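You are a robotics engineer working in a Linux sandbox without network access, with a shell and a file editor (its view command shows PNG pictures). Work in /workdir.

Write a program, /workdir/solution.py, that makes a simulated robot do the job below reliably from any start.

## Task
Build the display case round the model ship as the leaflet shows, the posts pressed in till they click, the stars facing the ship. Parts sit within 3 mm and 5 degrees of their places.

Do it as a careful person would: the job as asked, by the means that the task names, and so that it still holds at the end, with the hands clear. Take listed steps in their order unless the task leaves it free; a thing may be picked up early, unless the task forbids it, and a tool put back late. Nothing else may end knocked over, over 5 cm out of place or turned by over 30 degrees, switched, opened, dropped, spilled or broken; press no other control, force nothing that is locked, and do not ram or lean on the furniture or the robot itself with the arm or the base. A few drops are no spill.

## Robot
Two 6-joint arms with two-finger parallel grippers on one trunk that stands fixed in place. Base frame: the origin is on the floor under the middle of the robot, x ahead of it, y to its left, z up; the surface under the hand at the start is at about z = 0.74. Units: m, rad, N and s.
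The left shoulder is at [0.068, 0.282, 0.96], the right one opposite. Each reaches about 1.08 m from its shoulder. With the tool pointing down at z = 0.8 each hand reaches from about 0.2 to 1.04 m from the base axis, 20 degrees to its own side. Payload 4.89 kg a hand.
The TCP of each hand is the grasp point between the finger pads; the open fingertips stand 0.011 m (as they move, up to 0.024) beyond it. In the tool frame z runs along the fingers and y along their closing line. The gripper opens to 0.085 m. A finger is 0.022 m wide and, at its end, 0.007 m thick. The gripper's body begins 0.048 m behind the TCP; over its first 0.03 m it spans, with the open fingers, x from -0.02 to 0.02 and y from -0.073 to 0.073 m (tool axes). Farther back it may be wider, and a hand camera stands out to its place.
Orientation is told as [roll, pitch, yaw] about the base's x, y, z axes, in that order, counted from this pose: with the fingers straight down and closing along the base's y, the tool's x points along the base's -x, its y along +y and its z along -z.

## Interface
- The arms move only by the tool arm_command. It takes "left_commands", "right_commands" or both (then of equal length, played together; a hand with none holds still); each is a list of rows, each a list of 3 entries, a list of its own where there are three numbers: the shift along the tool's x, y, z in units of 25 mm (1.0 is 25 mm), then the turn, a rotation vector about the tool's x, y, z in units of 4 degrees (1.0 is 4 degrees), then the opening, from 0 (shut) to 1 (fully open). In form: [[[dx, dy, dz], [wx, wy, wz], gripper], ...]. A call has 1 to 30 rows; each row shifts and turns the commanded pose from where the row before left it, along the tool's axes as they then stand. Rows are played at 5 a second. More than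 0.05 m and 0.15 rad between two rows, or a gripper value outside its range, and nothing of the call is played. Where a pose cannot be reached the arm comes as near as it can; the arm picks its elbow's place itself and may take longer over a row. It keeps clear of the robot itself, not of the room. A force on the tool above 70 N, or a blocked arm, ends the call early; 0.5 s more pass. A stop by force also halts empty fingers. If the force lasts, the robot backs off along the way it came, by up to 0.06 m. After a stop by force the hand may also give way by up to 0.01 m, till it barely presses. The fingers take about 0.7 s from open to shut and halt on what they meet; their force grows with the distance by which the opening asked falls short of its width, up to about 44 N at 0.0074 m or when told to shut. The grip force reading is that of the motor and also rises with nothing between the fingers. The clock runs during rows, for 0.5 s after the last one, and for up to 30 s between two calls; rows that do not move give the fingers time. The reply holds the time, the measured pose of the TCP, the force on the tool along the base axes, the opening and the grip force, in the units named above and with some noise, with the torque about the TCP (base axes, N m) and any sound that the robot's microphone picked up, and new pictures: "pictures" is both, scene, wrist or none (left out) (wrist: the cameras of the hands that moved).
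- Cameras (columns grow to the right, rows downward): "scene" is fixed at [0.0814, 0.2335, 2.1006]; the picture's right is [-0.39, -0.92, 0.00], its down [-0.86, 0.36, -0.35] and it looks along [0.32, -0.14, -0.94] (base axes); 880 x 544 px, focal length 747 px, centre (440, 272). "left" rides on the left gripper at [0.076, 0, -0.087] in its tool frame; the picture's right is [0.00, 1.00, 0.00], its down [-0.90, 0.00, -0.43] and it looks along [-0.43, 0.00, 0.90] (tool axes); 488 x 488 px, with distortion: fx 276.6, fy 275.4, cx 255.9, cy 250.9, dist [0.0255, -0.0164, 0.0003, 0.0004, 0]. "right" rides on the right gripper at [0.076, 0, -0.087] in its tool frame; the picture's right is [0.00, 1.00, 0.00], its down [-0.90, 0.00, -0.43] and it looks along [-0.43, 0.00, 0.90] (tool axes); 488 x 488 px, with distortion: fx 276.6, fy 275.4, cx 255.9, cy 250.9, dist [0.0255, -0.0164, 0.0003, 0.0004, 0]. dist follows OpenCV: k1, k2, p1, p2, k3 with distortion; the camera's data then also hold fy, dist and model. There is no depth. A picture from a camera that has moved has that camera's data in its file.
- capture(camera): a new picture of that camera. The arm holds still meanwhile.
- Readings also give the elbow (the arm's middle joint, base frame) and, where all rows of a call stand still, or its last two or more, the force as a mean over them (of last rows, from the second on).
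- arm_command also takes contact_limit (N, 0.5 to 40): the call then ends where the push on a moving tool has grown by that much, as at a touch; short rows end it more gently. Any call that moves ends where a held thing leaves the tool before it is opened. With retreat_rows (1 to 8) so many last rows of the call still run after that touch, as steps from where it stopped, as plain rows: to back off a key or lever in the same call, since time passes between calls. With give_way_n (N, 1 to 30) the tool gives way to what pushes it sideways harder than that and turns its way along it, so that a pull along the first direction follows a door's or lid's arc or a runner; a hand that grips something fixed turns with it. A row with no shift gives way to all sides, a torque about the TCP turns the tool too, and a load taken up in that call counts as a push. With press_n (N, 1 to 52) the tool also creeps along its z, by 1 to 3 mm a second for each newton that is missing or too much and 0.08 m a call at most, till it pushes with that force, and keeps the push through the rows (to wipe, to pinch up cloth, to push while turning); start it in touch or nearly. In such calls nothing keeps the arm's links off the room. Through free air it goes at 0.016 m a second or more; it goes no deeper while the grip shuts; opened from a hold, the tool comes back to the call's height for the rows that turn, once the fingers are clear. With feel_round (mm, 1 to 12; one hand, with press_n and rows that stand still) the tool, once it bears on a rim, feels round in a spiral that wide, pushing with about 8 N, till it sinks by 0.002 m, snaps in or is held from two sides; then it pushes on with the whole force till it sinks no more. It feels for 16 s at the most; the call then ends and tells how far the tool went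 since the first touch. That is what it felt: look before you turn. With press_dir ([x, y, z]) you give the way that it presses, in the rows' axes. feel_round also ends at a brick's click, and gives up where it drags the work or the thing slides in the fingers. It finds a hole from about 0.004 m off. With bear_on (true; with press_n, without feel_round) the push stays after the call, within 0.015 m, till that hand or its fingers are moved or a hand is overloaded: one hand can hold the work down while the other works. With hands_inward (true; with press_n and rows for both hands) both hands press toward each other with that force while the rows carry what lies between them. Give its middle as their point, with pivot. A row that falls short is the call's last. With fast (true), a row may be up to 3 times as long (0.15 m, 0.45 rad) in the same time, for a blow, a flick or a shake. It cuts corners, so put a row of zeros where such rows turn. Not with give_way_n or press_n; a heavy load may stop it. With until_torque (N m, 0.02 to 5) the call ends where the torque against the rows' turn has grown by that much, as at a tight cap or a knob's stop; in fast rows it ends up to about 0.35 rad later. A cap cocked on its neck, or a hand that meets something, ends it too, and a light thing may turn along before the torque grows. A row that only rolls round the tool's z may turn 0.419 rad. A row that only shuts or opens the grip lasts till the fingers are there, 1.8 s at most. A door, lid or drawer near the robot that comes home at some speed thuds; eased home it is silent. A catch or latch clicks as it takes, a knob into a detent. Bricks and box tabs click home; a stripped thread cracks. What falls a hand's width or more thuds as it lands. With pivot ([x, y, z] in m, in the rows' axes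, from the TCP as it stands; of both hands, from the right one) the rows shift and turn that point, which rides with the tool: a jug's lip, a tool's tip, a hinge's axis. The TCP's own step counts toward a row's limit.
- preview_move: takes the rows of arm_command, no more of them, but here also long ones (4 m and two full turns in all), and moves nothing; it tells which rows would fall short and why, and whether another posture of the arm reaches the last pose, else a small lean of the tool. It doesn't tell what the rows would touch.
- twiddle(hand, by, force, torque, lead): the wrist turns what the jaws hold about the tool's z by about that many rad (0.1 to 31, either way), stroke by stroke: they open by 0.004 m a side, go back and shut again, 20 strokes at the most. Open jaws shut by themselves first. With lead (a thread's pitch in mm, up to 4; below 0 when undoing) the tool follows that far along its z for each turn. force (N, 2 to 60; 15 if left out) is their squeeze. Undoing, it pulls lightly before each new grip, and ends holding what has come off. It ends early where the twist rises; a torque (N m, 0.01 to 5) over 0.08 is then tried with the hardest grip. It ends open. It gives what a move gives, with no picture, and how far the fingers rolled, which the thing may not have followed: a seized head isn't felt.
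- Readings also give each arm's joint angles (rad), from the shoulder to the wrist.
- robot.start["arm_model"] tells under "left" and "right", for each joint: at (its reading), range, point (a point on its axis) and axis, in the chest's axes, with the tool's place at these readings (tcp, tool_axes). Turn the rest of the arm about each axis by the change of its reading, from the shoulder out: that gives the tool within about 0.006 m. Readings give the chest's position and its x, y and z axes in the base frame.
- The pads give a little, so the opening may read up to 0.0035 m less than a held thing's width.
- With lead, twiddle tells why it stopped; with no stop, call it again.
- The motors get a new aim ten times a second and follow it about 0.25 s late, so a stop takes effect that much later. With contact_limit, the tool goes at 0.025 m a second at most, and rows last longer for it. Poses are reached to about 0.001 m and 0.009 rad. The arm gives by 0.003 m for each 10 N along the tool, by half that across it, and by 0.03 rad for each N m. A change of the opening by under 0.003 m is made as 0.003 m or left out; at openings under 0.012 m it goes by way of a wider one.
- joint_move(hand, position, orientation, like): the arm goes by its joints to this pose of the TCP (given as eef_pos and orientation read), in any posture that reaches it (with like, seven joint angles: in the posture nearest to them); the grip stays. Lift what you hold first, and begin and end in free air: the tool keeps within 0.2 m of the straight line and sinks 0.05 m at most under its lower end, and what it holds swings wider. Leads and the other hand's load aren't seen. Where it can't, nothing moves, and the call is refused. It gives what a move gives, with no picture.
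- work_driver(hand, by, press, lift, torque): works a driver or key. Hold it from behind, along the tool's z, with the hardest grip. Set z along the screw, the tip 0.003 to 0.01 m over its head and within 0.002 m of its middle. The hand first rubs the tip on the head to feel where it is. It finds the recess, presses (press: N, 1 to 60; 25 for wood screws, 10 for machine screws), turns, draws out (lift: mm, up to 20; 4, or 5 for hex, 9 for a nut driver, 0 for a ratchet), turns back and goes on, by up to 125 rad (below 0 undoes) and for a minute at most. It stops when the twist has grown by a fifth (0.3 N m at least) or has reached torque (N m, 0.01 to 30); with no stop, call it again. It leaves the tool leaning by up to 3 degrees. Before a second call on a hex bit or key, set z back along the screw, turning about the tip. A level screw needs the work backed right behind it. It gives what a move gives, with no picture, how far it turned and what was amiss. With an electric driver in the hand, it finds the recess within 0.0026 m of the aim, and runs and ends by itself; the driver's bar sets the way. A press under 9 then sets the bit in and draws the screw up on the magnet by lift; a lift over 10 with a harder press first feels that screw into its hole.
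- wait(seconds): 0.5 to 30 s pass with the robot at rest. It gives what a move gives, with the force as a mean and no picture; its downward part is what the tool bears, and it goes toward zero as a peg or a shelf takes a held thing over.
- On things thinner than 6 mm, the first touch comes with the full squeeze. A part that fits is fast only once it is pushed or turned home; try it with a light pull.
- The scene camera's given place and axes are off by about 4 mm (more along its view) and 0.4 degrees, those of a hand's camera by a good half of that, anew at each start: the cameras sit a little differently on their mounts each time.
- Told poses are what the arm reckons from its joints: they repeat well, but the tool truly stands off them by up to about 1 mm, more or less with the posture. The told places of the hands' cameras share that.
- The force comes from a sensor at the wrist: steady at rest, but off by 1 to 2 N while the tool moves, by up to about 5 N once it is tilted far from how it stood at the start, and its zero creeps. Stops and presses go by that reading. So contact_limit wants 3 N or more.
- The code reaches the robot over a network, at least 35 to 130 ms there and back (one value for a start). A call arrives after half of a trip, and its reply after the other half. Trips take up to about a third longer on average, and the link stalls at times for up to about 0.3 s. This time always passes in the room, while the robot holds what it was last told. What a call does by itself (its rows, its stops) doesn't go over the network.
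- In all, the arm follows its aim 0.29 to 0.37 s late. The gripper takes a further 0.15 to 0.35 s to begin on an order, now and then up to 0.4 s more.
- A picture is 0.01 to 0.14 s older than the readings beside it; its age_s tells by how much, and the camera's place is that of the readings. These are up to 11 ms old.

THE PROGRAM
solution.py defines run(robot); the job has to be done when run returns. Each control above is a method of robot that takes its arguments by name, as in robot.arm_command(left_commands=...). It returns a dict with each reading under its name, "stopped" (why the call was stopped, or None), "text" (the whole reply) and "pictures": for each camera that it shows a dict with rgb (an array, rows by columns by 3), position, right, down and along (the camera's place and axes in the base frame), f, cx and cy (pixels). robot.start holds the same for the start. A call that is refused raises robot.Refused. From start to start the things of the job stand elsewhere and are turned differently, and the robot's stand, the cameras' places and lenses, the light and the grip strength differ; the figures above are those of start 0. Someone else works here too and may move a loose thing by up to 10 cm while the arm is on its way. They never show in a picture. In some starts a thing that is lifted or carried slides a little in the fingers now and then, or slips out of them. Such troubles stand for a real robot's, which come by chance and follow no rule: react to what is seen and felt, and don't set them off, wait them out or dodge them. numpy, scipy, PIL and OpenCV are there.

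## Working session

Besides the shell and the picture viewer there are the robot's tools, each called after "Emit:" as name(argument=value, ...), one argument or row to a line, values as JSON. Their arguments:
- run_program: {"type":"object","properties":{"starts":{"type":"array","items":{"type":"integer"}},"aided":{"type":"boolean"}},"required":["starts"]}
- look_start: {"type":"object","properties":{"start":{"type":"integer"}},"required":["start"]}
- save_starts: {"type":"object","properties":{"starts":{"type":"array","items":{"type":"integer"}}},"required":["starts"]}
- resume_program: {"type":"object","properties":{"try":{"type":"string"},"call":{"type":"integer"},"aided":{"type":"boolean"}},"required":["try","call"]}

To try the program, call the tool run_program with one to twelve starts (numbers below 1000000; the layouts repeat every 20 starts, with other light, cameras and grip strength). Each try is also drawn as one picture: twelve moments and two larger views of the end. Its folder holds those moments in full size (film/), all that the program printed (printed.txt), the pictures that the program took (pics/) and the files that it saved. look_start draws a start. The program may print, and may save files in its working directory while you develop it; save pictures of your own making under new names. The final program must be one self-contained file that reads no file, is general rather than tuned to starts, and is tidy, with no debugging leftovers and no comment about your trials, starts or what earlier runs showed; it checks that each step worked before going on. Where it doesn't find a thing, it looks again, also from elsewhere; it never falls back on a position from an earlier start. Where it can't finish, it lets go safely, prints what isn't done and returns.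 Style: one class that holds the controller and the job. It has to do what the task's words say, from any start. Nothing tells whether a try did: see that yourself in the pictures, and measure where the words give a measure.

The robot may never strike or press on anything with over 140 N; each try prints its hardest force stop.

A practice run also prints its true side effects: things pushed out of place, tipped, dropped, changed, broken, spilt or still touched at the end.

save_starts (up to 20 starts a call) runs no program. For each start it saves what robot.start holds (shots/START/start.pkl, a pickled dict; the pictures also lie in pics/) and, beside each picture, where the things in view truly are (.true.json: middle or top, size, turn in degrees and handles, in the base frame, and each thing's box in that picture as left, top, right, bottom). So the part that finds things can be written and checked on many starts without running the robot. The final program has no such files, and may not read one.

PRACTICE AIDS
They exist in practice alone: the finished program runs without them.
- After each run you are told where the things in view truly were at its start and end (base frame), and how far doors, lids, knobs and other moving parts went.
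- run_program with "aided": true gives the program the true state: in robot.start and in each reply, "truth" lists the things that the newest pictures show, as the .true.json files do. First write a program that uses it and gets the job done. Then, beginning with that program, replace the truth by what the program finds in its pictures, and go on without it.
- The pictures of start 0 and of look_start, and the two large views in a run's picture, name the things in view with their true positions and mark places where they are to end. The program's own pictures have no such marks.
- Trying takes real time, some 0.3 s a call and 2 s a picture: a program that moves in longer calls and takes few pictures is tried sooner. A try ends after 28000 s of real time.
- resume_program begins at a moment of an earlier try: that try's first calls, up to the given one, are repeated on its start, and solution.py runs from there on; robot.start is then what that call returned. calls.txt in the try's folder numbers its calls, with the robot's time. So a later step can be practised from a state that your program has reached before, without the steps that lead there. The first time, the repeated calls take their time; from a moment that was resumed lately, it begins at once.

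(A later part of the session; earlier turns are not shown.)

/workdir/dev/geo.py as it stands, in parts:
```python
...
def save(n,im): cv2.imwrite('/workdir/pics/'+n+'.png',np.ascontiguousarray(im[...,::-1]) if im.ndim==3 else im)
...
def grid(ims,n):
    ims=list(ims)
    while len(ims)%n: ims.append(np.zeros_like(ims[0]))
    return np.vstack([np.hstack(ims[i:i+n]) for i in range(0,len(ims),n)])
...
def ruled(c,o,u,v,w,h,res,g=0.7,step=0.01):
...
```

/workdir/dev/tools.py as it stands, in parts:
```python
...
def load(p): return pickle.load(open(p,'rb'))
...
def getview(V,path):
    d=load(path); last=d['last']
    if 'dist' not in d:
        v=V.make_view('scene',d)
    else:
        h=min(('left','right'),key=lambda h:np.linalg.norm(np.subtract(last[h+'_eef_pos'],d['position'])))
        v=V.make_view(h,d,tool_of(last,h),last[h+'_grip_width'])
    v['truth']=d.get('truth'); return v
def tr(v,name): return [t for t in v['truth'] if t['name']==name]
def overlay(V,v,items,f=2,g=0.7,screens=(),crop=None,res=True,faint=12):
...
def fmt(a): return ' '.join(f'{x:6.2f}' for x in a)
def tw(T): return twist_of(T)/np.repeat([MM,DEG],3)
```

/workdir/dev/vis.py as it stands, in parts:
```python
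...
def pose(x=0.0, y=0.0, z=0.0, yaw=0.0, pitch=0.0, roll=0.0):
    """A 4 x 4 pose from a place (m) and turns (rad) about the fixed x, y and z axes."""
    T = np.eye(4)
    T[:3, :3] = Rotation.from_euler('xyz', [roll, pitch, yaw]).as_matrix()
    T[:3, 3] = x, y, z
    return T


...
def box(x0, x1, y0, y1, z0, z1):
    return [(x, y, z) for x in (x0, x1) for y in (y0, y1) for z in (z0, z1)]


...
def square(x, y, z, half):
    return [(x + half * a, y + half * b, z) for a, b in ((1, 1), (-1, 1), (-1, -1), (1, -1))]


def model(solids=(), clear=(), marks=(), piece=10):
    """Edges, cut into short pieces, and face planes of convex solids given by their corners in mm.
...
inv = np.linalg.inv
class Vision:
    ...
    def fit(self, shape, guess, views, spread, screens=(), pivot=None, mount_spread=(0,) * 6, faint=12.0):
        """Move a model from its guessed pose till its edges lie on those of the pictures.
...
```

View /workdir/pics/a.png

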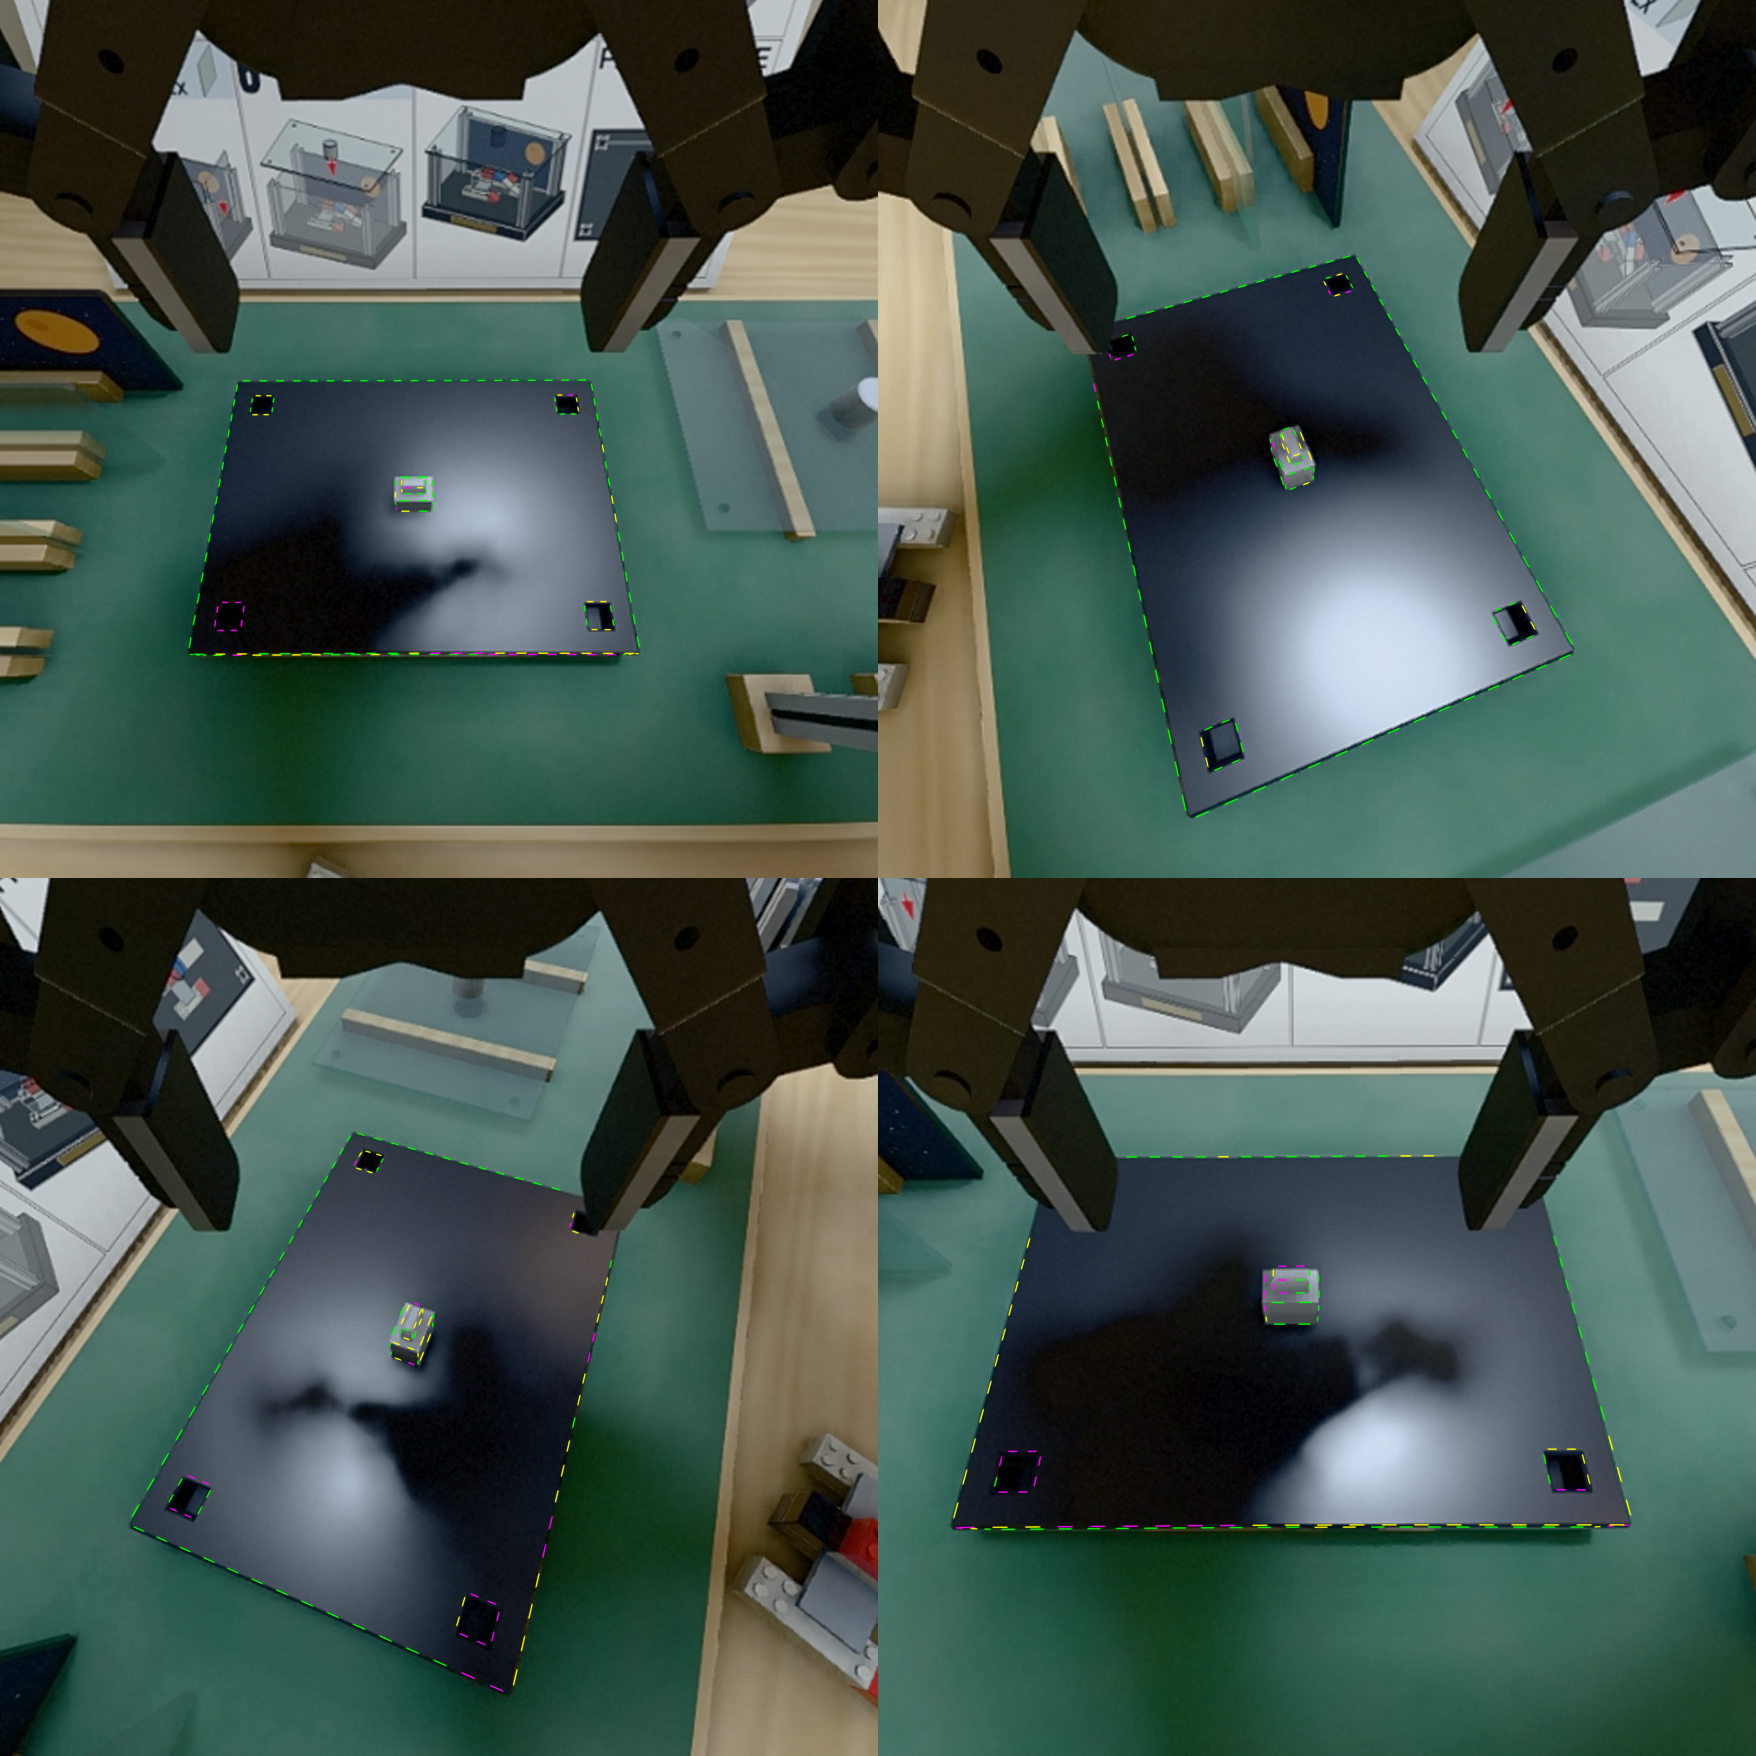

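```bash
cd /workdir/dev && cat > t2.py <<'EOF'
from tools import *
PL=model([box(-72,72,-102,102,-23.5,0),box(-6,6,-9,9,0,18),box(-2.5,2.5,-5.75,5.75,18,27)],marks=[square(56*a,86*b,0,6.1) for a in(1,-1) for b in(1,-1)])
for s in (1,2,7,16):
  for h in ('left','right'):
    V=Vision(); vs=[getview(V,f'../runs/008_start{s}/cal_{h}{i}.pkl') for i in range(4)]
    t=tr(vs[0],'black plinth')[0]; T0=pose(t['centre'][0],t['centre'][1],0.7725)
    for v in vs:
        V.mount[h]=np.eye(4)
        for k in range(2): T,q=V.fit(PL,T0,[v],(0,)*6,mount_spread=(2,2,2,.4,.4,.4))
        m=tw(V.mount[h]); V.mount[h]=np.eye(4)
        T,q2=V.fit(PL,T0,[v],(3,3,3,0,0,1))
        print(s,h[0],fmt(m),'q %.2f'%q,'|',fmt(tw(inv(T0)@T)[[0,1,2,5]]),'|',fmt(tw(inv(v['tool'])@v['told'])))
import geo
d=geo.load('../runs/008_start2/cal_right1.pkl'); t=[t for t in d['truth'] if t['name']=='black plinth'][0]; c=t['centre']
ims=[geo.ruled(d,[c[0]-0.056,c[1]-0.086,0.7725],(0,-1,0),(-1,0,0),0.06,0.06,0.0001,step=0.005)]
d=geo.load('../runs/008_start2/cal_right3.pkl')
ims.append(geo.ruled(d,[c[0]-0.056,c[1]-0.086,0.7725],(0,-1,0),(-1,0,0),0.06,0.06,0.0001,step=0.005))
d=geo.load('../runs/004_start0/pl_front.pkl')
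ims.append(geo.ruled(d,[0.623-0.072,-0.045,0.7725],(0,-1,0),(0,0,-1),0.06,0.06,0.0001,step=0.005))
save('a',grid(ims,3))
EOF
python t2.py
```

```text
1 l  -0.25   0.14   1.17  -0.30   0.02   0.03 q 0.92 |  -1.20   0.22   0.22   0.47 |  75.40   1.50 -87.00 -20.14 -19.95  88.40
1 l   1.03  -0.59   0.99  -0.17   0.15   0.17 q 0.94 |   1.41  -1.10   0.81   0.08 |  74.51  -0.15 -87.55 -20.22 -20.08  88.32
1 l   1.15   1.37   2.37  -0.50  -0.14  -0.02 q 0.83 |  -1.97   3.51   1.35   0.07 |  76.88   0.82 -87.74 -19.92 -19.88  88.44
1 l   1.74  -0.71   0.65  -0.49  -0.55   0.24 q 0.81 |  -1.06   0.37   0.21   0.47 |  75.47   1.47 -87.35 -20.10 -20.00  88.36
1 r  -0.97   0.82  -0.88   0.26  -0.11   0.08 q 0.82 |   0.70   1.43  -0.77   0.13 |  75.80   0.85 -87.30 -20.12 -19.84  88.36
1 r  -1.69   1.06  -2.13   0.10   0.17  -0.05 q 0.75 |  -0.83   0.69  -2.22  -0.15 |  75.11   0.46 -86.87 -20.15 -20.10  88.37
1 r  -1.17   0.24  -0.32  -0.39  -0.13  -0.05 q 0.82 |   1.22   1.25  -2.36  -0.41 |  76.86   0.23 -86.92 -19.97 -19.86  88.43
1 r  -0.81   0.39  -0.99  -0.18  -0.15  -0.05 q 0.77 |  -0.04   1.37  -1.42   0.59 |  76.00   0.73 -86.90 -20.20 -19.93  88.38
2 l  -1.36  -0.43  -1.22   0.13  -0.19   0.00 q 0.80 |   1.51   2.31  -0.65   0.08 |  74.48  -0.20 -87.55 -19.89 -20.07  88.36
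2 l  -1.95  -0.09   0.30  -0.17   0.08  -0.34 q 0.76 |  -1.85  -0.07   0.03  -0.38 |  75.70  -1.41 -87.25 -19.99 -19.90  88.51
2 l  -3.15  -1.71   1.32  -0.19  -0.01  -0.23 q 0.77 |   3.19   0.91   1.48  -0.22 |  75.02   1.36 -87.25 -19.94 -20.17  88.36
2 l  -0.98  -0.87   0.43   0.28  -0.09   0.19 q 0.66 |   1.38   1.25   1.09   0.16 |  74.45  -0.75 -87.50 -19.81 -20.08  88.43
2 r  -0.40  -0.05  -2.15  -0.04   0.08   0.17 q 0.83 |   0.80  -0.16  -1.94   0.13 |  74.90  -0.15 -87.30 -19.84 -20.00  88.36
2 r  -0.86  -0.26  -1.69  -0.60   0.20   0.05 q 0.93 |  -0.72  -1.30  -2.98  -0.14 |  75.18  -0.96 -87.15 -19.92 -19.85  88.39
2 r  -2.36  -0.62  -1.79  -0.28   0.11  -0.04 q 0.93 |   1.90   0.43  -1.84  -0.13 |  75.44   1.22 -87.25 -19.93 -20.13  88.37
2 r  -1.08  -0.51  -2.24  -0.34   0.15  -0.00 q 0.90 |   1.09   0.56  -2.22   0.29 |  74.86   0.30 -87.28 -19.81 -19.96  88.36
7 l  -0.95  -1.37  -4.63   0.12  -0.18   0.19 q 0.86 |   3.62   0.90  -1.55   0.23 |  75.10  -1.30 -87.20 -20.03 -20.03  88.37
7 l  -1.78  -1.82  -1.65  -0.44   0.15   0.11 q 0.92 |  -0.90   0.99  -1.84  -0.04 |  76.85  -1.09 -87.45 -19.96 -20.09  88.37
7 l  -2.45  -3.79  -2.67  -0.31  -0.06  -0.08 q 0.89 |   3.73  -2.23  -1.31  -0.10 |  74.02  -0.13 -87.45 -20.09 -19.96  88.38
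7 l  -1.45  -2.35  -2.58  -0.15   0.06   0.07 q 0.92 |   2.76   1.18  -1.51   0.05 |  75.15  -1.17 -87.70 -20.06 -20.06  88.38
7 r  -0.31   0.82  -4.55   0.11   0.07   0.26 q 0.53 |   1.63  -0.19  -4.11   0.23 |  73.50  -0.50 -83.10 -20.01 -20.02  88.42
7 r  -0.62  -2.25  -4.09   0.21  -0.18   0.29 q 0.39 |   4.78   3.64 -11.69   0.06 |  74.03  -0.78 -83.36 -19.89 -20.07  88.36
7 r   2.94   2.76  -1.59  -0.18   0.17   0.10 q 0.36 |   0.90  -6.46 -11.35  -0.09 |  73.08   0.34 -83.21 -20.08 -20.01  88.37
7 r  -1.15  -3.54  -5.92   0.09  -0.23  -0.12 q 0.51 |   5.99   2.10  -3.74  -0.03 |  73.10  -0.69 -83.10 -20.00 -20.08  88.45
16 l  -0.15   1.37  -1.12  -0.30  -0.33   0.15 q 0.75 |  -2.08   1.66  -1.93   0.28 |  77.20   0.12 -87.30 -19.93 -20.05  88.35
16 l  -2.93   1.94  -0.11  -0.27   0.07  -0.18 q 0.76 |  -3.48  -1.66  -1.38  -0.23 |  76.59   0.88 -87.34 -19.96 -20.00  88.42
16 l   0.08  -0.93   0.94  -0.46  -0.17  -0.12 q 0.87 |   0.15   1.41   0.46  -0.07 |  75.69  -0.97 -87.50 -20.01 -20.05  88.28
16 l   0.19   1.09   1.02  -0.42  -0.21  -0.07 q 0.74 |  -3.45   0.70   0.14  -0.00 |  77.00  -0.40 -87.40 -19.94 -20.00  88.40
16 r   1.27  -0.77   2.34  -0.14   0.07   0.62 q 0.84 |  -0.89  -2.13   2.09   0.58 |  76.40  -0.60 -87.30 -19.90 -20.01  88.38
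16 r  -1.05  -2.16   1.83  -0.60   0.33   0.27 q 0.80 |  -0.22  -1.29   1.01  -0.03 |  76.61   0.66 -86.99 -19.99 -20.02  88.36
16 r   2.04  -1.82   2.49  -0.27  -0.07   0.14 q 0.90 |  -1.86  -0.23   2.45   0.12 |  75.25  -0.54 -87.05 -20.03 -20.00  88.38
16 r   2.25  -1.43   2.07  -0.46  -0.18   0.47 q 0.77 |  -0.76  -1.93   1.98   0.53 |  76.35  -0.58 -87.20 -19.91 -20.04  88.36
```

View /workdir/pics/a.png

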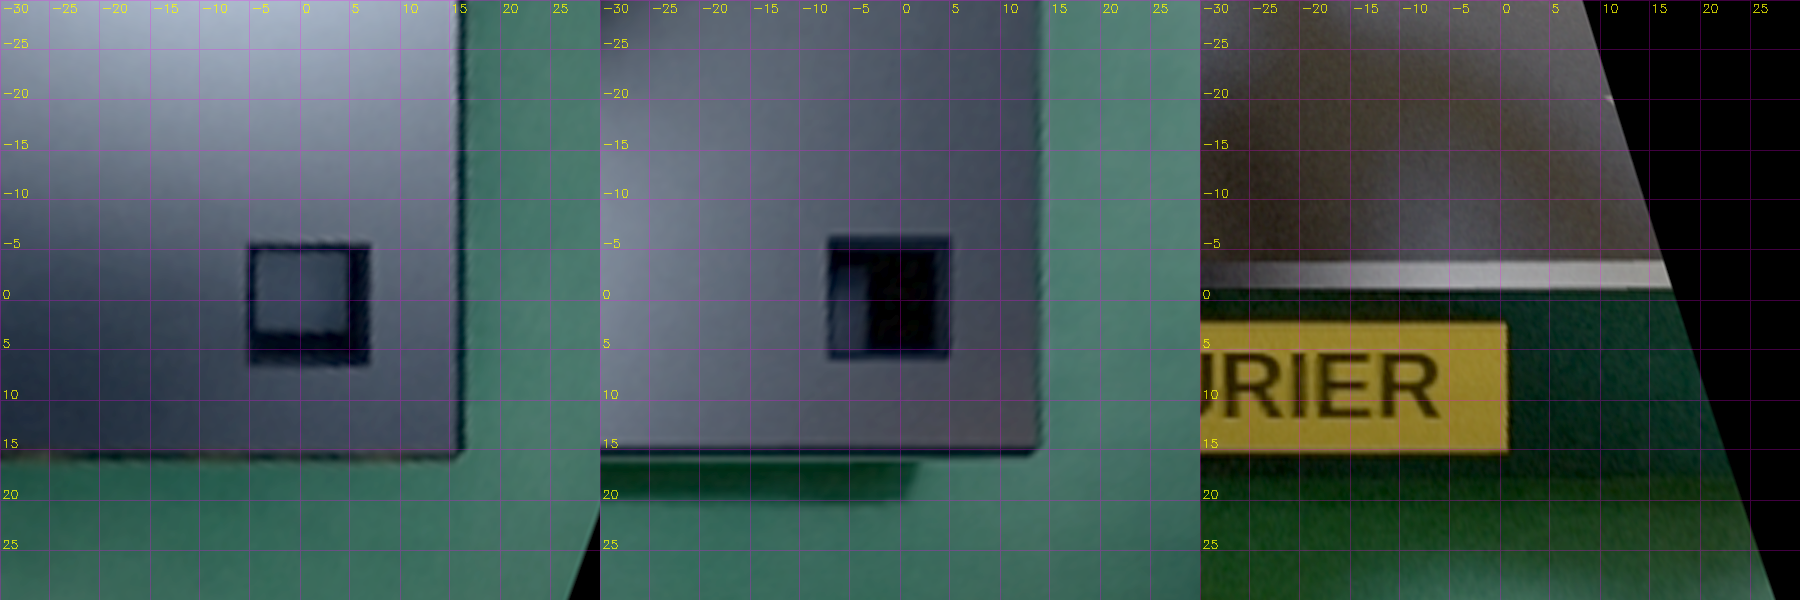

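```bash
cd /workdir/dev && cat > t1.py <<'EOF'
from tools import *
import time,sys
ch=float(sys.argv[1]); mode=sys.argv[2]
PL=model([box(-72,72,-102,102,-23.5,-ch)+box(-72+ch,72-ch,-102+ch,102-ch,0,0),box(-6,6,-9,9,0,18),box(-2.5,2.5,-5.75,5.75,18,27)],marks=[square(56*a,86*b,0,6.1) for a in(1,-1) for b in(1,-1)])
ims=[]
for s in (1,2,7,9,14,16):
  for h in ('left','right'):
    V=Vision(); vs=[getview(V,f'../runs/008_start{s}/cal_{h}{i}.pkl') for i in range(4)]
    M=inv(vs[0]['tool'])@vs[0]['told']
    for v in vs:
        if mode=='tool': v['told']=v['tool']@M
        if mode=='mix': v['told'][:3,3]=v['tool'][:3,3]+v['told'][:3,:3]@M[:3,:3].T@M[:3,3]
    t=tr(vs[0],'black plinth')[0]; T0=pose(t['centre'][0],t['centre'][1],0.7725)
    T,q=V.fit(PL,T0,vs,(3,3,0,0,0,1),mount_spread=(2,2,2,.3,.3,.3))
    T,q=V.fit(PL,T,vs,(3,3,0,0.3,0.3,1),mount_spread=(2,2,2,.3,.3,.3))
    N=M@V.mount[h]
    print(s,h[0],fmt(tw(inv(T0)@T)),'|',fmt(tw(V.mount[h])),'q %.2f'%q,'rms %.2f'%np.median(np.abs(V.dbg['miss'])),fmt(N[:3,3]*1000))
    if s==7 and h=='right': ims=[overlay(V,v,[(PL,T)],f=1.8) for v in vs]
save('a',grid(ims,2))
EOF
python t1.py 1 mix; echo;  python t1.py 1 tool
```

```text
1 l   0.15   0.38  -0.00   0.05  -0.07   0.06 |   0.08   0.71   1.87  -0.16   0.00   0.01 q 0.89 rms 0.19  73.95   1.58 -85.62
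1 r   0.55  -0.59   0.00   0.07  -0.01  -0.00 |  -2.22   0.75   0.48  -0.05   0.01   0.08 q 0.83 rms 0.37  74.92  -1.37 -87.18
2 l  -0.61  -0.44   0.00  -0.06   0.17  -0.32 |  -2.59  -2.75   1.04  -0.19   0.08   0.09 q 0.76 rms 0.44  76.51  -2.80 -85.44
2 r  -0.00  -0.77   0.00  -0.15  -0.06  -0.08 |  -1.50  -0.89  -1.03  -0.37   0.13   0.10 q 0.90 rms 0.21  76.15  -1.65 -87.85
7 l   0.20   0.10  -0.00  -0.07  -0.02  -0.06 |  -1.57  -2.61  -1.84  -0.21   0.10   0.09 q 0.89 rms 0.24  78.25  -2.87 -87.74
7 r   0.84   1.62  -0.00  -0.11  -0.01   0.15 |  -1.09   0.82  -2.79   0.08   0.15   0.12 q 0.33 rms 0.74  73.96  -1.59 -85.97
9 l  -0.06  -0.26   0.00  -0.06  -0.02   0.24 |   2.29   1.60   0.37   0.02  -0.19  -0.14 q 0.89 rms 0.23  75.30   1.69 -87.65
9 r  -0.18   0.02   0.00  -0.07  -0.06   0.12 |   0.60   1.43   5.68  -0.24   0.03   0.01 q 0.87 rms 0.22  72.36  -0.20 -82.99
14 l  -0.13  -0.02  -0.00   0.06  -0.02   0.02 |   0.72  -0.26  -1.61  -0.25   0.26   0.11 q 0.84 rms 0.31  77.63   0.02 -88.64
14 r   0.16   0.69   0.00   0.08  -0.05  -0.21 |   0.71  -2.21   4.21   0.11   0.04  -0.04 q 0.89 rms 0.23  75.89   0.12 -82.35
16 l  -0.02  -0.63  -0.00  -0.02  -0.11  -0.13 |  -1.81   1.55   2.27  -0.30   0.01   0.05 q 0.83 rms 0.34  74.83  -1.69 -85.92
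16 r   0.07  -0.22   0.00  -0.04   0.01   0.53 |   2.33  -0.47   2.55  -0.08  -0.07  -0.06 q 0.78 rms 0.47  75.73   1.73 -84.79

1 l   0.14   0.02   0.00   0.08  -0.07   0.05 |  -0.34   0.83   1.89  -0.13   0.01   0.01 q 0.88 rms 0.21  73.83   1.17 -85.66
1 r   0.57  -1.00   0.00   0.01   0.01   0.02 |  -2.58   0.52   0.41  -0.11  -0.01   0.08 q 0.80 rms 0.42  75.15  -1.73 -87.15
2 l  -0.23  -0.41   0.00  -0.02   0.03  -0.28 |  -2.41  -1.97   0.79  -0.07   0.04   0.07 q 0.76 rms 0.45  75.91  -2.61 -85.99
2 r   0.16  -0.56   0.00  -0.11  -0.13  -0.07 |  -1.39  -1.00  -0.98  -0.44   0.16   0.11 q 0.90 rms 0.21  76.22  -1.54 -87.76
7 l   0.03   0.10  -0.00  -0.07   0.02  -0.04 |  -1.57  -2.73  -1.86  -0.22   0.10   0.09 q 0.89 rms 0.24  78.36  -2.87 -87.70
7 r   2.46  -1.65   0.00   0.18  -0.00   0.34 |  -0.18   4.36  -2.71   0.39  -0.17  -0.05 q 0.37 rms 0.62  70.73  -0.68 -87.42
9 l  -0.07  -0.35   0.00  -0.08  -0.03   0.26 |   2.67   1.26   0.44  -0.06  -0.27  -0.19 q 0.91 rms 0.20  75.57   2.07 -87.45
9 r  -0.29   0.13   0.00   0.05  -0.13   0.08 |   0.09   1.08   5.63  -0.31   0.14   0.08 q 0.86 rms 0.24  72.70  -0.71 -82.88
14 l  -0.04  -0.25   0.00  -0.02   0.03  -0.04 |   0.67  -0.26  -1.57  -0.28   0.21   0.08 q 0.85 rms 0.34  77.61  -0.03 -88.60
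14 r  -0.07   0.29  -0.00   0.18  -0.09  -0.18 |   0.56  -2.68   4.02   0.04   0.00  -0.05 q 0.87 rms 0.27  76.39  -0.03 -82.32
16 l   0.08  -0.54  -0.00  -0.04  -0.12  -0.12 |  -1.46   1.32   2.25  -0.37  -0.03   0.02 q 0.84 rms 0.33  75.04  -1.34 -85.84
16 r   0.29  -0.29   0.00  -0.08  -0.01   0.50 |   2.16  -0.32   2.63  -0.08  -0.06  -0.06 q 0.78 rms 0.47  75.56   1.56 -84.79
```

View /workdir/pics/a.png

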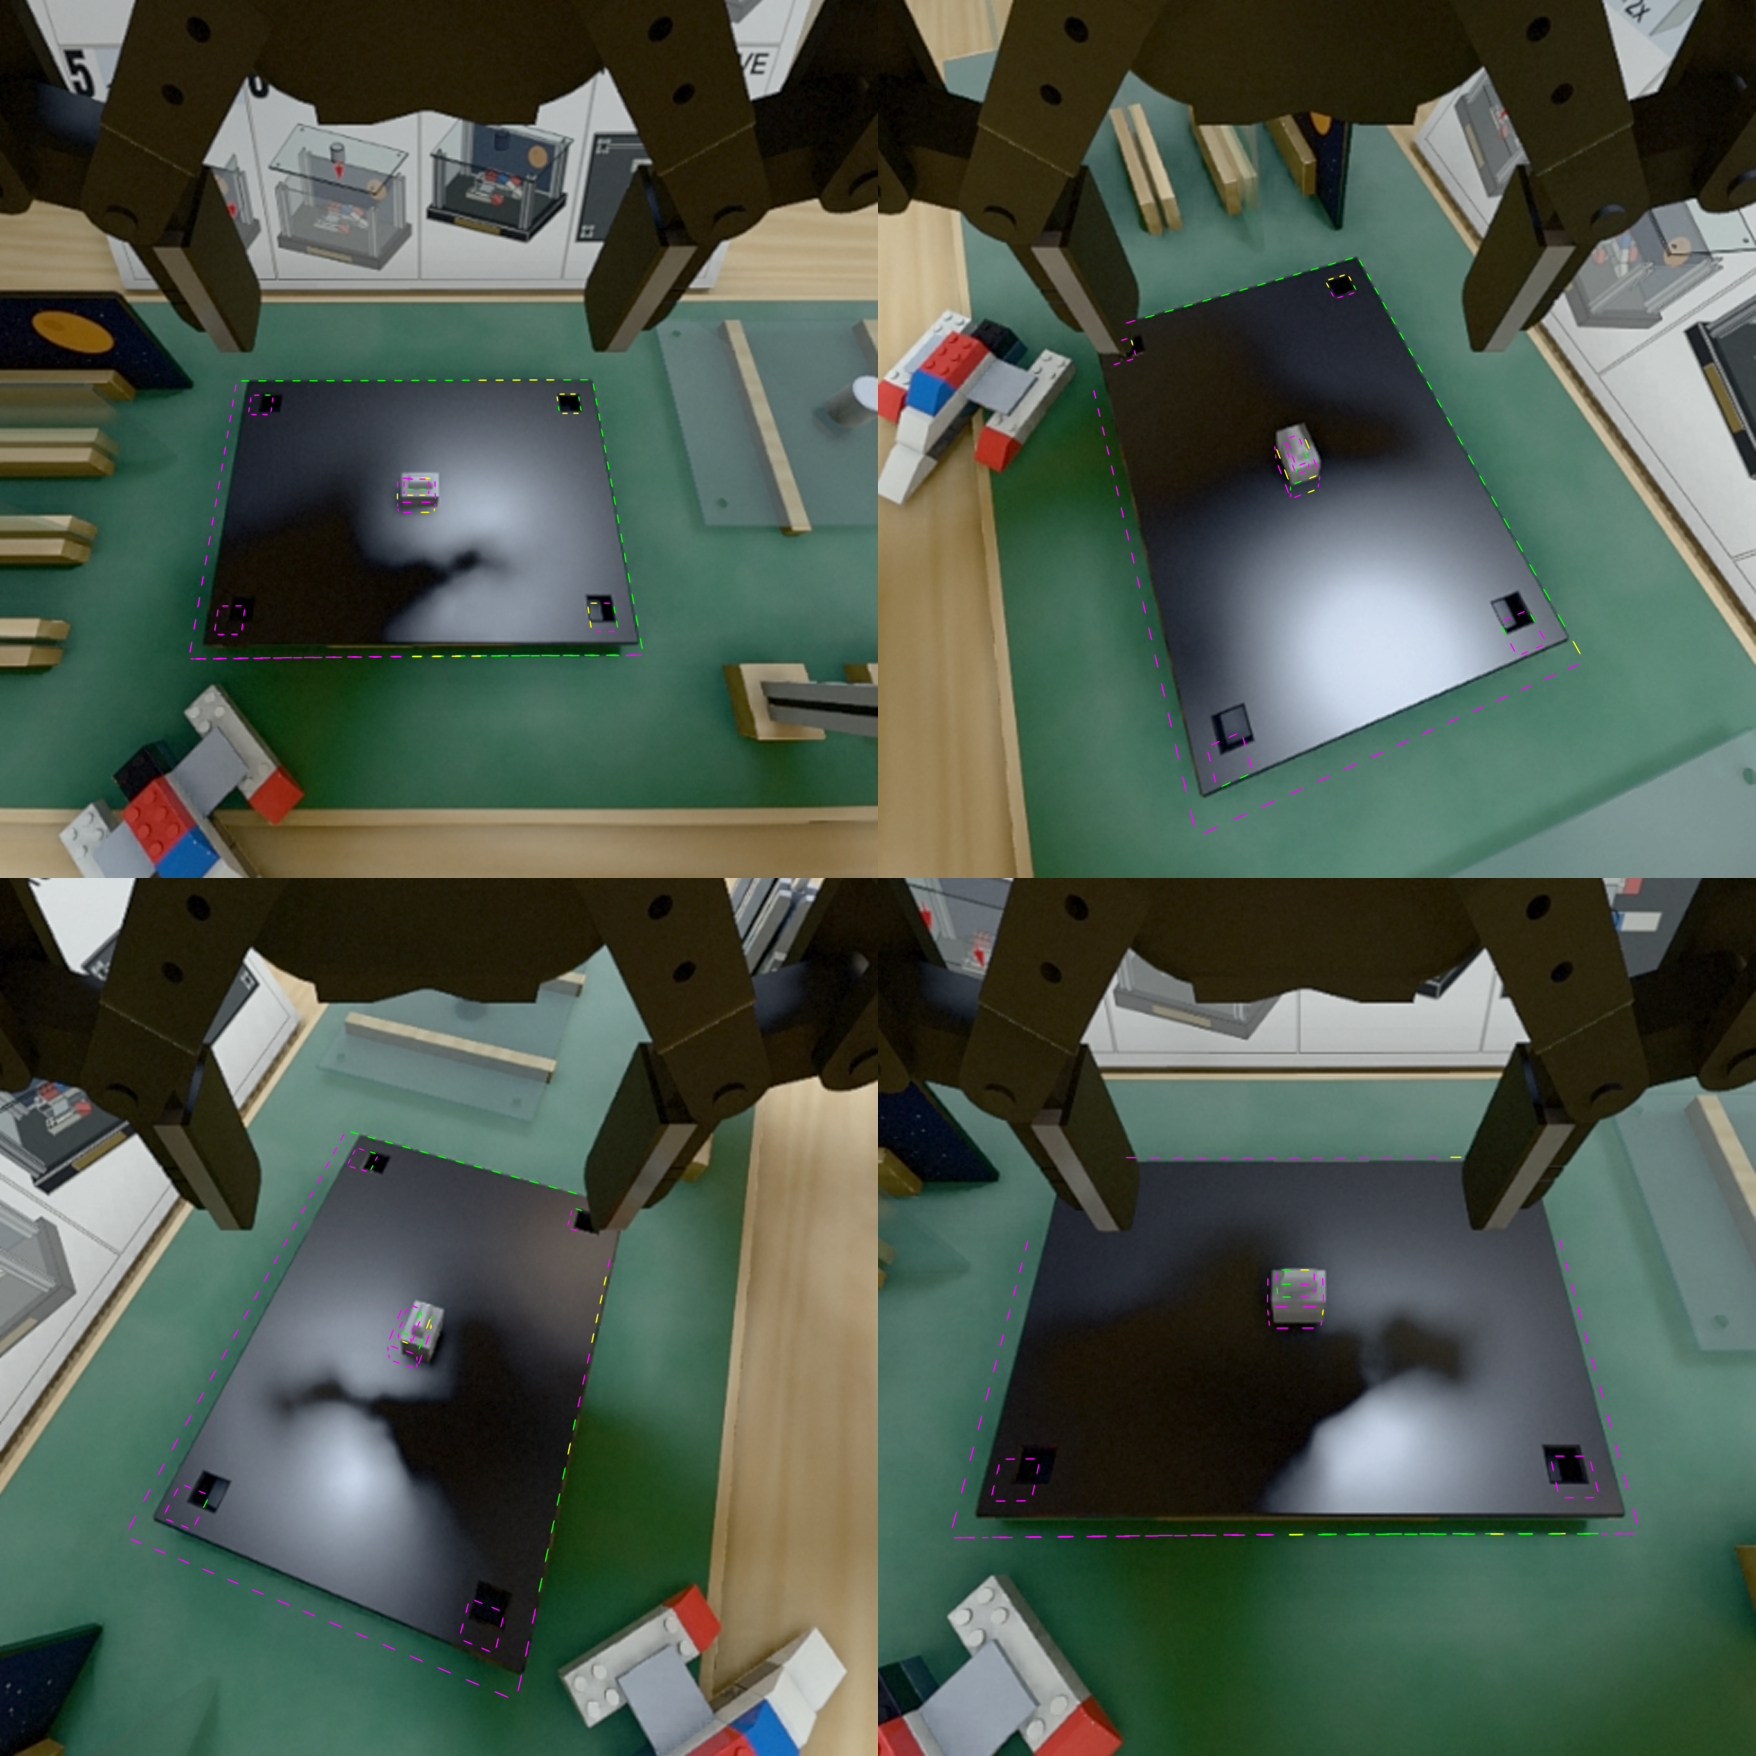

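```bash
cd /workdir/dev && cat > t3.py <<'EOF'
from tools import *
from scipy.optimize import least_squares
import sys
ch=1.0
PL=model([box(-72,72,-102,102,-23.5,-ch)+box(-72+ch,72-ch,-102+ch,102-ch,0,0),box(-6,6,-9,9,0,18),box(-2.5,2.5,-5.75,5.75,18,27)],marks=[square(56*a,86*b,0,6.1) for a in(1,-1) for b in(1,-1)])
ims=[]
for s in (1,2,7,9,14,16):
  for h in ('left','right'):
    V=Vision(); vs=[getview(V,f'../runs/008_start{s}/cal_{h}{i}.pkl') for i in range(4)]
    M=inv(vs[0]['tool'])@vs[0]['told']
    for v in vs: v['told']=v['tool']@M
    t=tr(vs[0],'black plinth')[0]; T0=pose(t['centre'][0],t['centre'][1],0.7725)
    T,q=V.fit(PL,T0,vs,(1,1,0,0,0,.5),mount_spread=(2,2,6,.3,.3,.3))
    T,q=V.fit(PL,T,vs,(2,2,0,0.2,0.2,1),mount_spread=(2,2,3,.3,.3,.3))
    N=M@V.mount[h]
    print(s,h[0],fmt(tw(inv(T0)@T)),'|',fmt(tw(V.mount[h])),'q %.2f'%q,'rms %.2f'%np.median(np.abs(V.dbg['miss'])),fmt(N[:3,3]*1000))
    for v in vs:
        T1,q=V.fit(PL,T,[v],(1,1,1,.3,.3,.3)); print('      ',fmt(tw(inv(T)@T1)),'q %.2f'%q,'rms %.2f'%np.median(np.abs(V.dbg['miss'])))
    if (s,h) in ((1,'right'),(2,'left')): ims+=[overlay(V,v,[(PL,T)],f=2,crop=(880,880)) for v in vs[1:4:2]]
save('a',grid(ims,2))
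EOF
python t3.py
```

```text
1 l   0.15   0.03   0.00   0.07  -0.05   0.04 |  -0.27   0.85   1.88  -0.13  -0.00   0.01 q 0.89 rms 0.21  73.82   1.23 -85.67
        -0.03  -0.10   0.23  -0.04   0.06  -0.03 q 0.91 rms 0.21
         0.07   0.02  -0.15  -0.12  -0.01  -0.02 q 0.93 rms 0.18
        -0.02  -0.06   0.02   0.01  -0.10   0.04 q 0.87 rms 0.17
        -0.05  -0.03   0.01   0.13  -0.02   0.03 q 0.86 rms 0.16
1 r   0.48  -1.41  -0.00   0.08   0.10   0.21 |  -2.55  -0.24  -0.33  -0.20  -0.11   0.06 q 0.75 rms 0.59  76.15  -1.70 -87.48
         0.74   0.07  -0.21  -0.01  -0.12  -0.08 q 0.84 rms 0.40
         0.18  -0.19   0.24  -0.00  -0.12  -0.17 q 0.80 rms 0.39
        -0.75  -0.00  -0.13   0.04   0.02  -0.22 q 0.73 rms 0.41
        -0.82  -0.01   0.42  -0.01  -0.04  -0.22 q 0.78 rms 0.24
2 l  -0.25  -0.41   0.00  -0.01   0.01  -0.24 |  -2.52  -2.04   0.79  -0.08   0.07   0.03 q 0.76 rms 0.45  75.98  -2.73 -85.97
         0.54   0.51  -0.90   0.02  -0.04   0.21 q 0.81 rms 0.34
        -0.03   0.00  -0.15   0.05  -0.08   0.02 q 0.79 rms 0.29
         0.17  -0.03  -0.14   0.00  -0.04   0.05 q 0.70 rms 0.39
         0.38   0.29   0.36   0.12   0.35   0.42 q 0.72 rms 0.53
2 r   0.17  -0.57  -0.00  -0.10  -0.09  -0.05 |  -1.40  -0.88  -0.98  -0.41   0.17   0.10 q 0.90 rms 0.20  76.12  -1.55 -87.80
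         0.80   0.05  -0.04  -0.04  -0.02   0.00 q 0.81 rms 0.37
        -0.04  -0.03  -0.05  -0.02  -0.04  -0.02 q 0.92 rms 0.13
        -0.09   0.04  -0.00  -0.02   0.02  -0.02 q 0.92 rms 0.13
         0.33  -0.04  -0.12   0.03  -0.02  -0.05 q 0.91 rms 0.18
7 l   0.02   0.09  -0.00  -0.06   0.02  -0.04 |  -1.59  -2.75  -1.86  -0.22   0.11   0.09 q 0.89 rms 0.24  78.38  -2.89 -87.69
         1.39   0.53  -1.39   0.10  -0.02   0.18 q 0.85 rms 0.32
        -0.09   0.01   0.08  -0.03   0.00   0.04 q 0.92 rms 0.15
        -0.04   0.05   0.16   0.03  -0.01  -0.03 q 0.89 rms 0.16
         0.07  -0.08  -0.27  -0.02  -0.02   0.03 q 0.91 rms 0.15
7 r   0.07  -0.03   0.00   0.03   0.03   0.03 |   1.16  -0.31 -12.43   0.05   0.33   0.12 q 0.88 rms 0.23  79.14   0.66 -94.18
         1.29   0.40  -1.23   0.15   0.13   0.24 q 0.76 rms 0.35
         0.00   0.03  -0.04  -0.07   0.04   0.01 q 0.92 rms 0.18
        -0.00   0.01   0.06   0.08  -0.11  -0.09 q 0.87 rms 0.17
        -0.03  -0.01  -0.01   0.06   0.06   0.02 q 0.90 rms 0.13
9 l  -0.04  -0.35   0.00  -0.07  -0.01   0.21 |   2.72   1.14   0.44  -0.08  -0.29  -0.14 q 0.91 rms 0.21  75.68   2.12 -87.39
        -0.11  -0.00   0.12  -0.00  -0.02   0.00 q 0.88 rms 0.17
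         0.03   0.03  -0.01  -0.02  -0.01  -0.04 q 0.92 rms 0.11
         0.00  -0.01   0.19   0.03  -0.03  -0.01 q 0.89 rms 0.13
         0.39  -0.10  -0.48  -0.04  -0.10  -0.04 q 0.91 rms 0.21
9 r  -0.27   0.13   0.00   0.05  -0.07   0.06 |   0.11   1.28   5.65  -0.26   0.13   0.09 q 0.86 rms 0.25  72.52  -0.69 -82.95
        -0.12  -0.07   0.03  -0.04  -0.00   0.02 q 0.81 rms 0.16
         0.08   0.94  -0.57  -0.13  -0.07  -0.09 q 0.81 rms 0.27
         0.05   0.05   0.27   0.05  -0.07   0.01 q 0.82 rms 0.23
         0.08  -0.22  -0.08   0.20  -0.00   0.01 q 0.82 rms 0.14
14 l  -0.27   0.12  -0.00  -0.09   0.08  -0.07 |   0.64  -0.59  -1.99  -0.28   0.26   0.09 q 0.81 rms 0.39  78.08  -0.06 -88.84
         0.56  -0.17  -0.05  -0.04   0.01   0.26 q 0.81 rms 0.35
         0.07   0.13  -0.38  -0.17  -0.06  -0.00 q 0.79 rms 0.38
         0.10   0.16   0.48   0.11  -0.13   0.06 q 0.86 rms 0.20
        -0.07  -0.08   0.07   0.08   0.06  -0.03 q 0.79 rms 0.25
14 r   0.05   0.56   0.00   0.05  -0.06  -0.14 |   0.48  -2.43   4.24   0.05   0.05  -0.08 q 0.90 rms 0.30  76.07  -0.11 -82.23
         0.21  -0.30   0.28   0.03   0.04  -0.06 q 0.75 rms 0.25
        -0.14   0.01   0.01   0.02   0.07   0.03 q 0.92 rms 0.18
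        -0.07   0.11   0.16   0.04  -0.06   0.04 q 0.93 rms 0.16
         0.17  -0.08  -0.16   0.05  -0.07   0.00 q 0.94 rms 0.14
16 l   0.10  -0.54   0.00  -0.03  -0.08  -0.10 |  -1.48   1.36   2.25  -0.35  -0.02  -0.01 q 0.85 rms 0.31  75.00  -1.36 -85.86
         0.21  -0.10   0.11  -0.05   0.09   0.08 q 0.73 rms 0.36
        -0.24   0.82  -1.19   0.08  -0.06  -0.06 q 0.83 rms 0.35
        -0.05   0.00   0.10   0.03  -0.02   0.02 q 0.89 rms 0.18
        -0.48   0.01   0.11   0.06  -0.30   0.12 q 0.75 rms 0.25
16 r  -0.21  -0.11   0.00   0.04  -0.04   0.18 |   1.49   0.07   3.94  -0.05   0.12   0.07 q 0.88 rms 0.33  74.64   0.89 -83.77
         0.23   0.07   0.10  -0.15   0.01   0.02 q 0.87 rms 0.27
         0.11   0.70  -1.27   0.01  -0.01  -0.21 q 0.80 rms 0.35
        -0.03  -0.06   0.03   0.03   0.00  -0.04 q 0.88 rms 0.19
         0.55   0.03  -0.24   0.08   0.15  -0.04 q 0.82 rms 0.22
```

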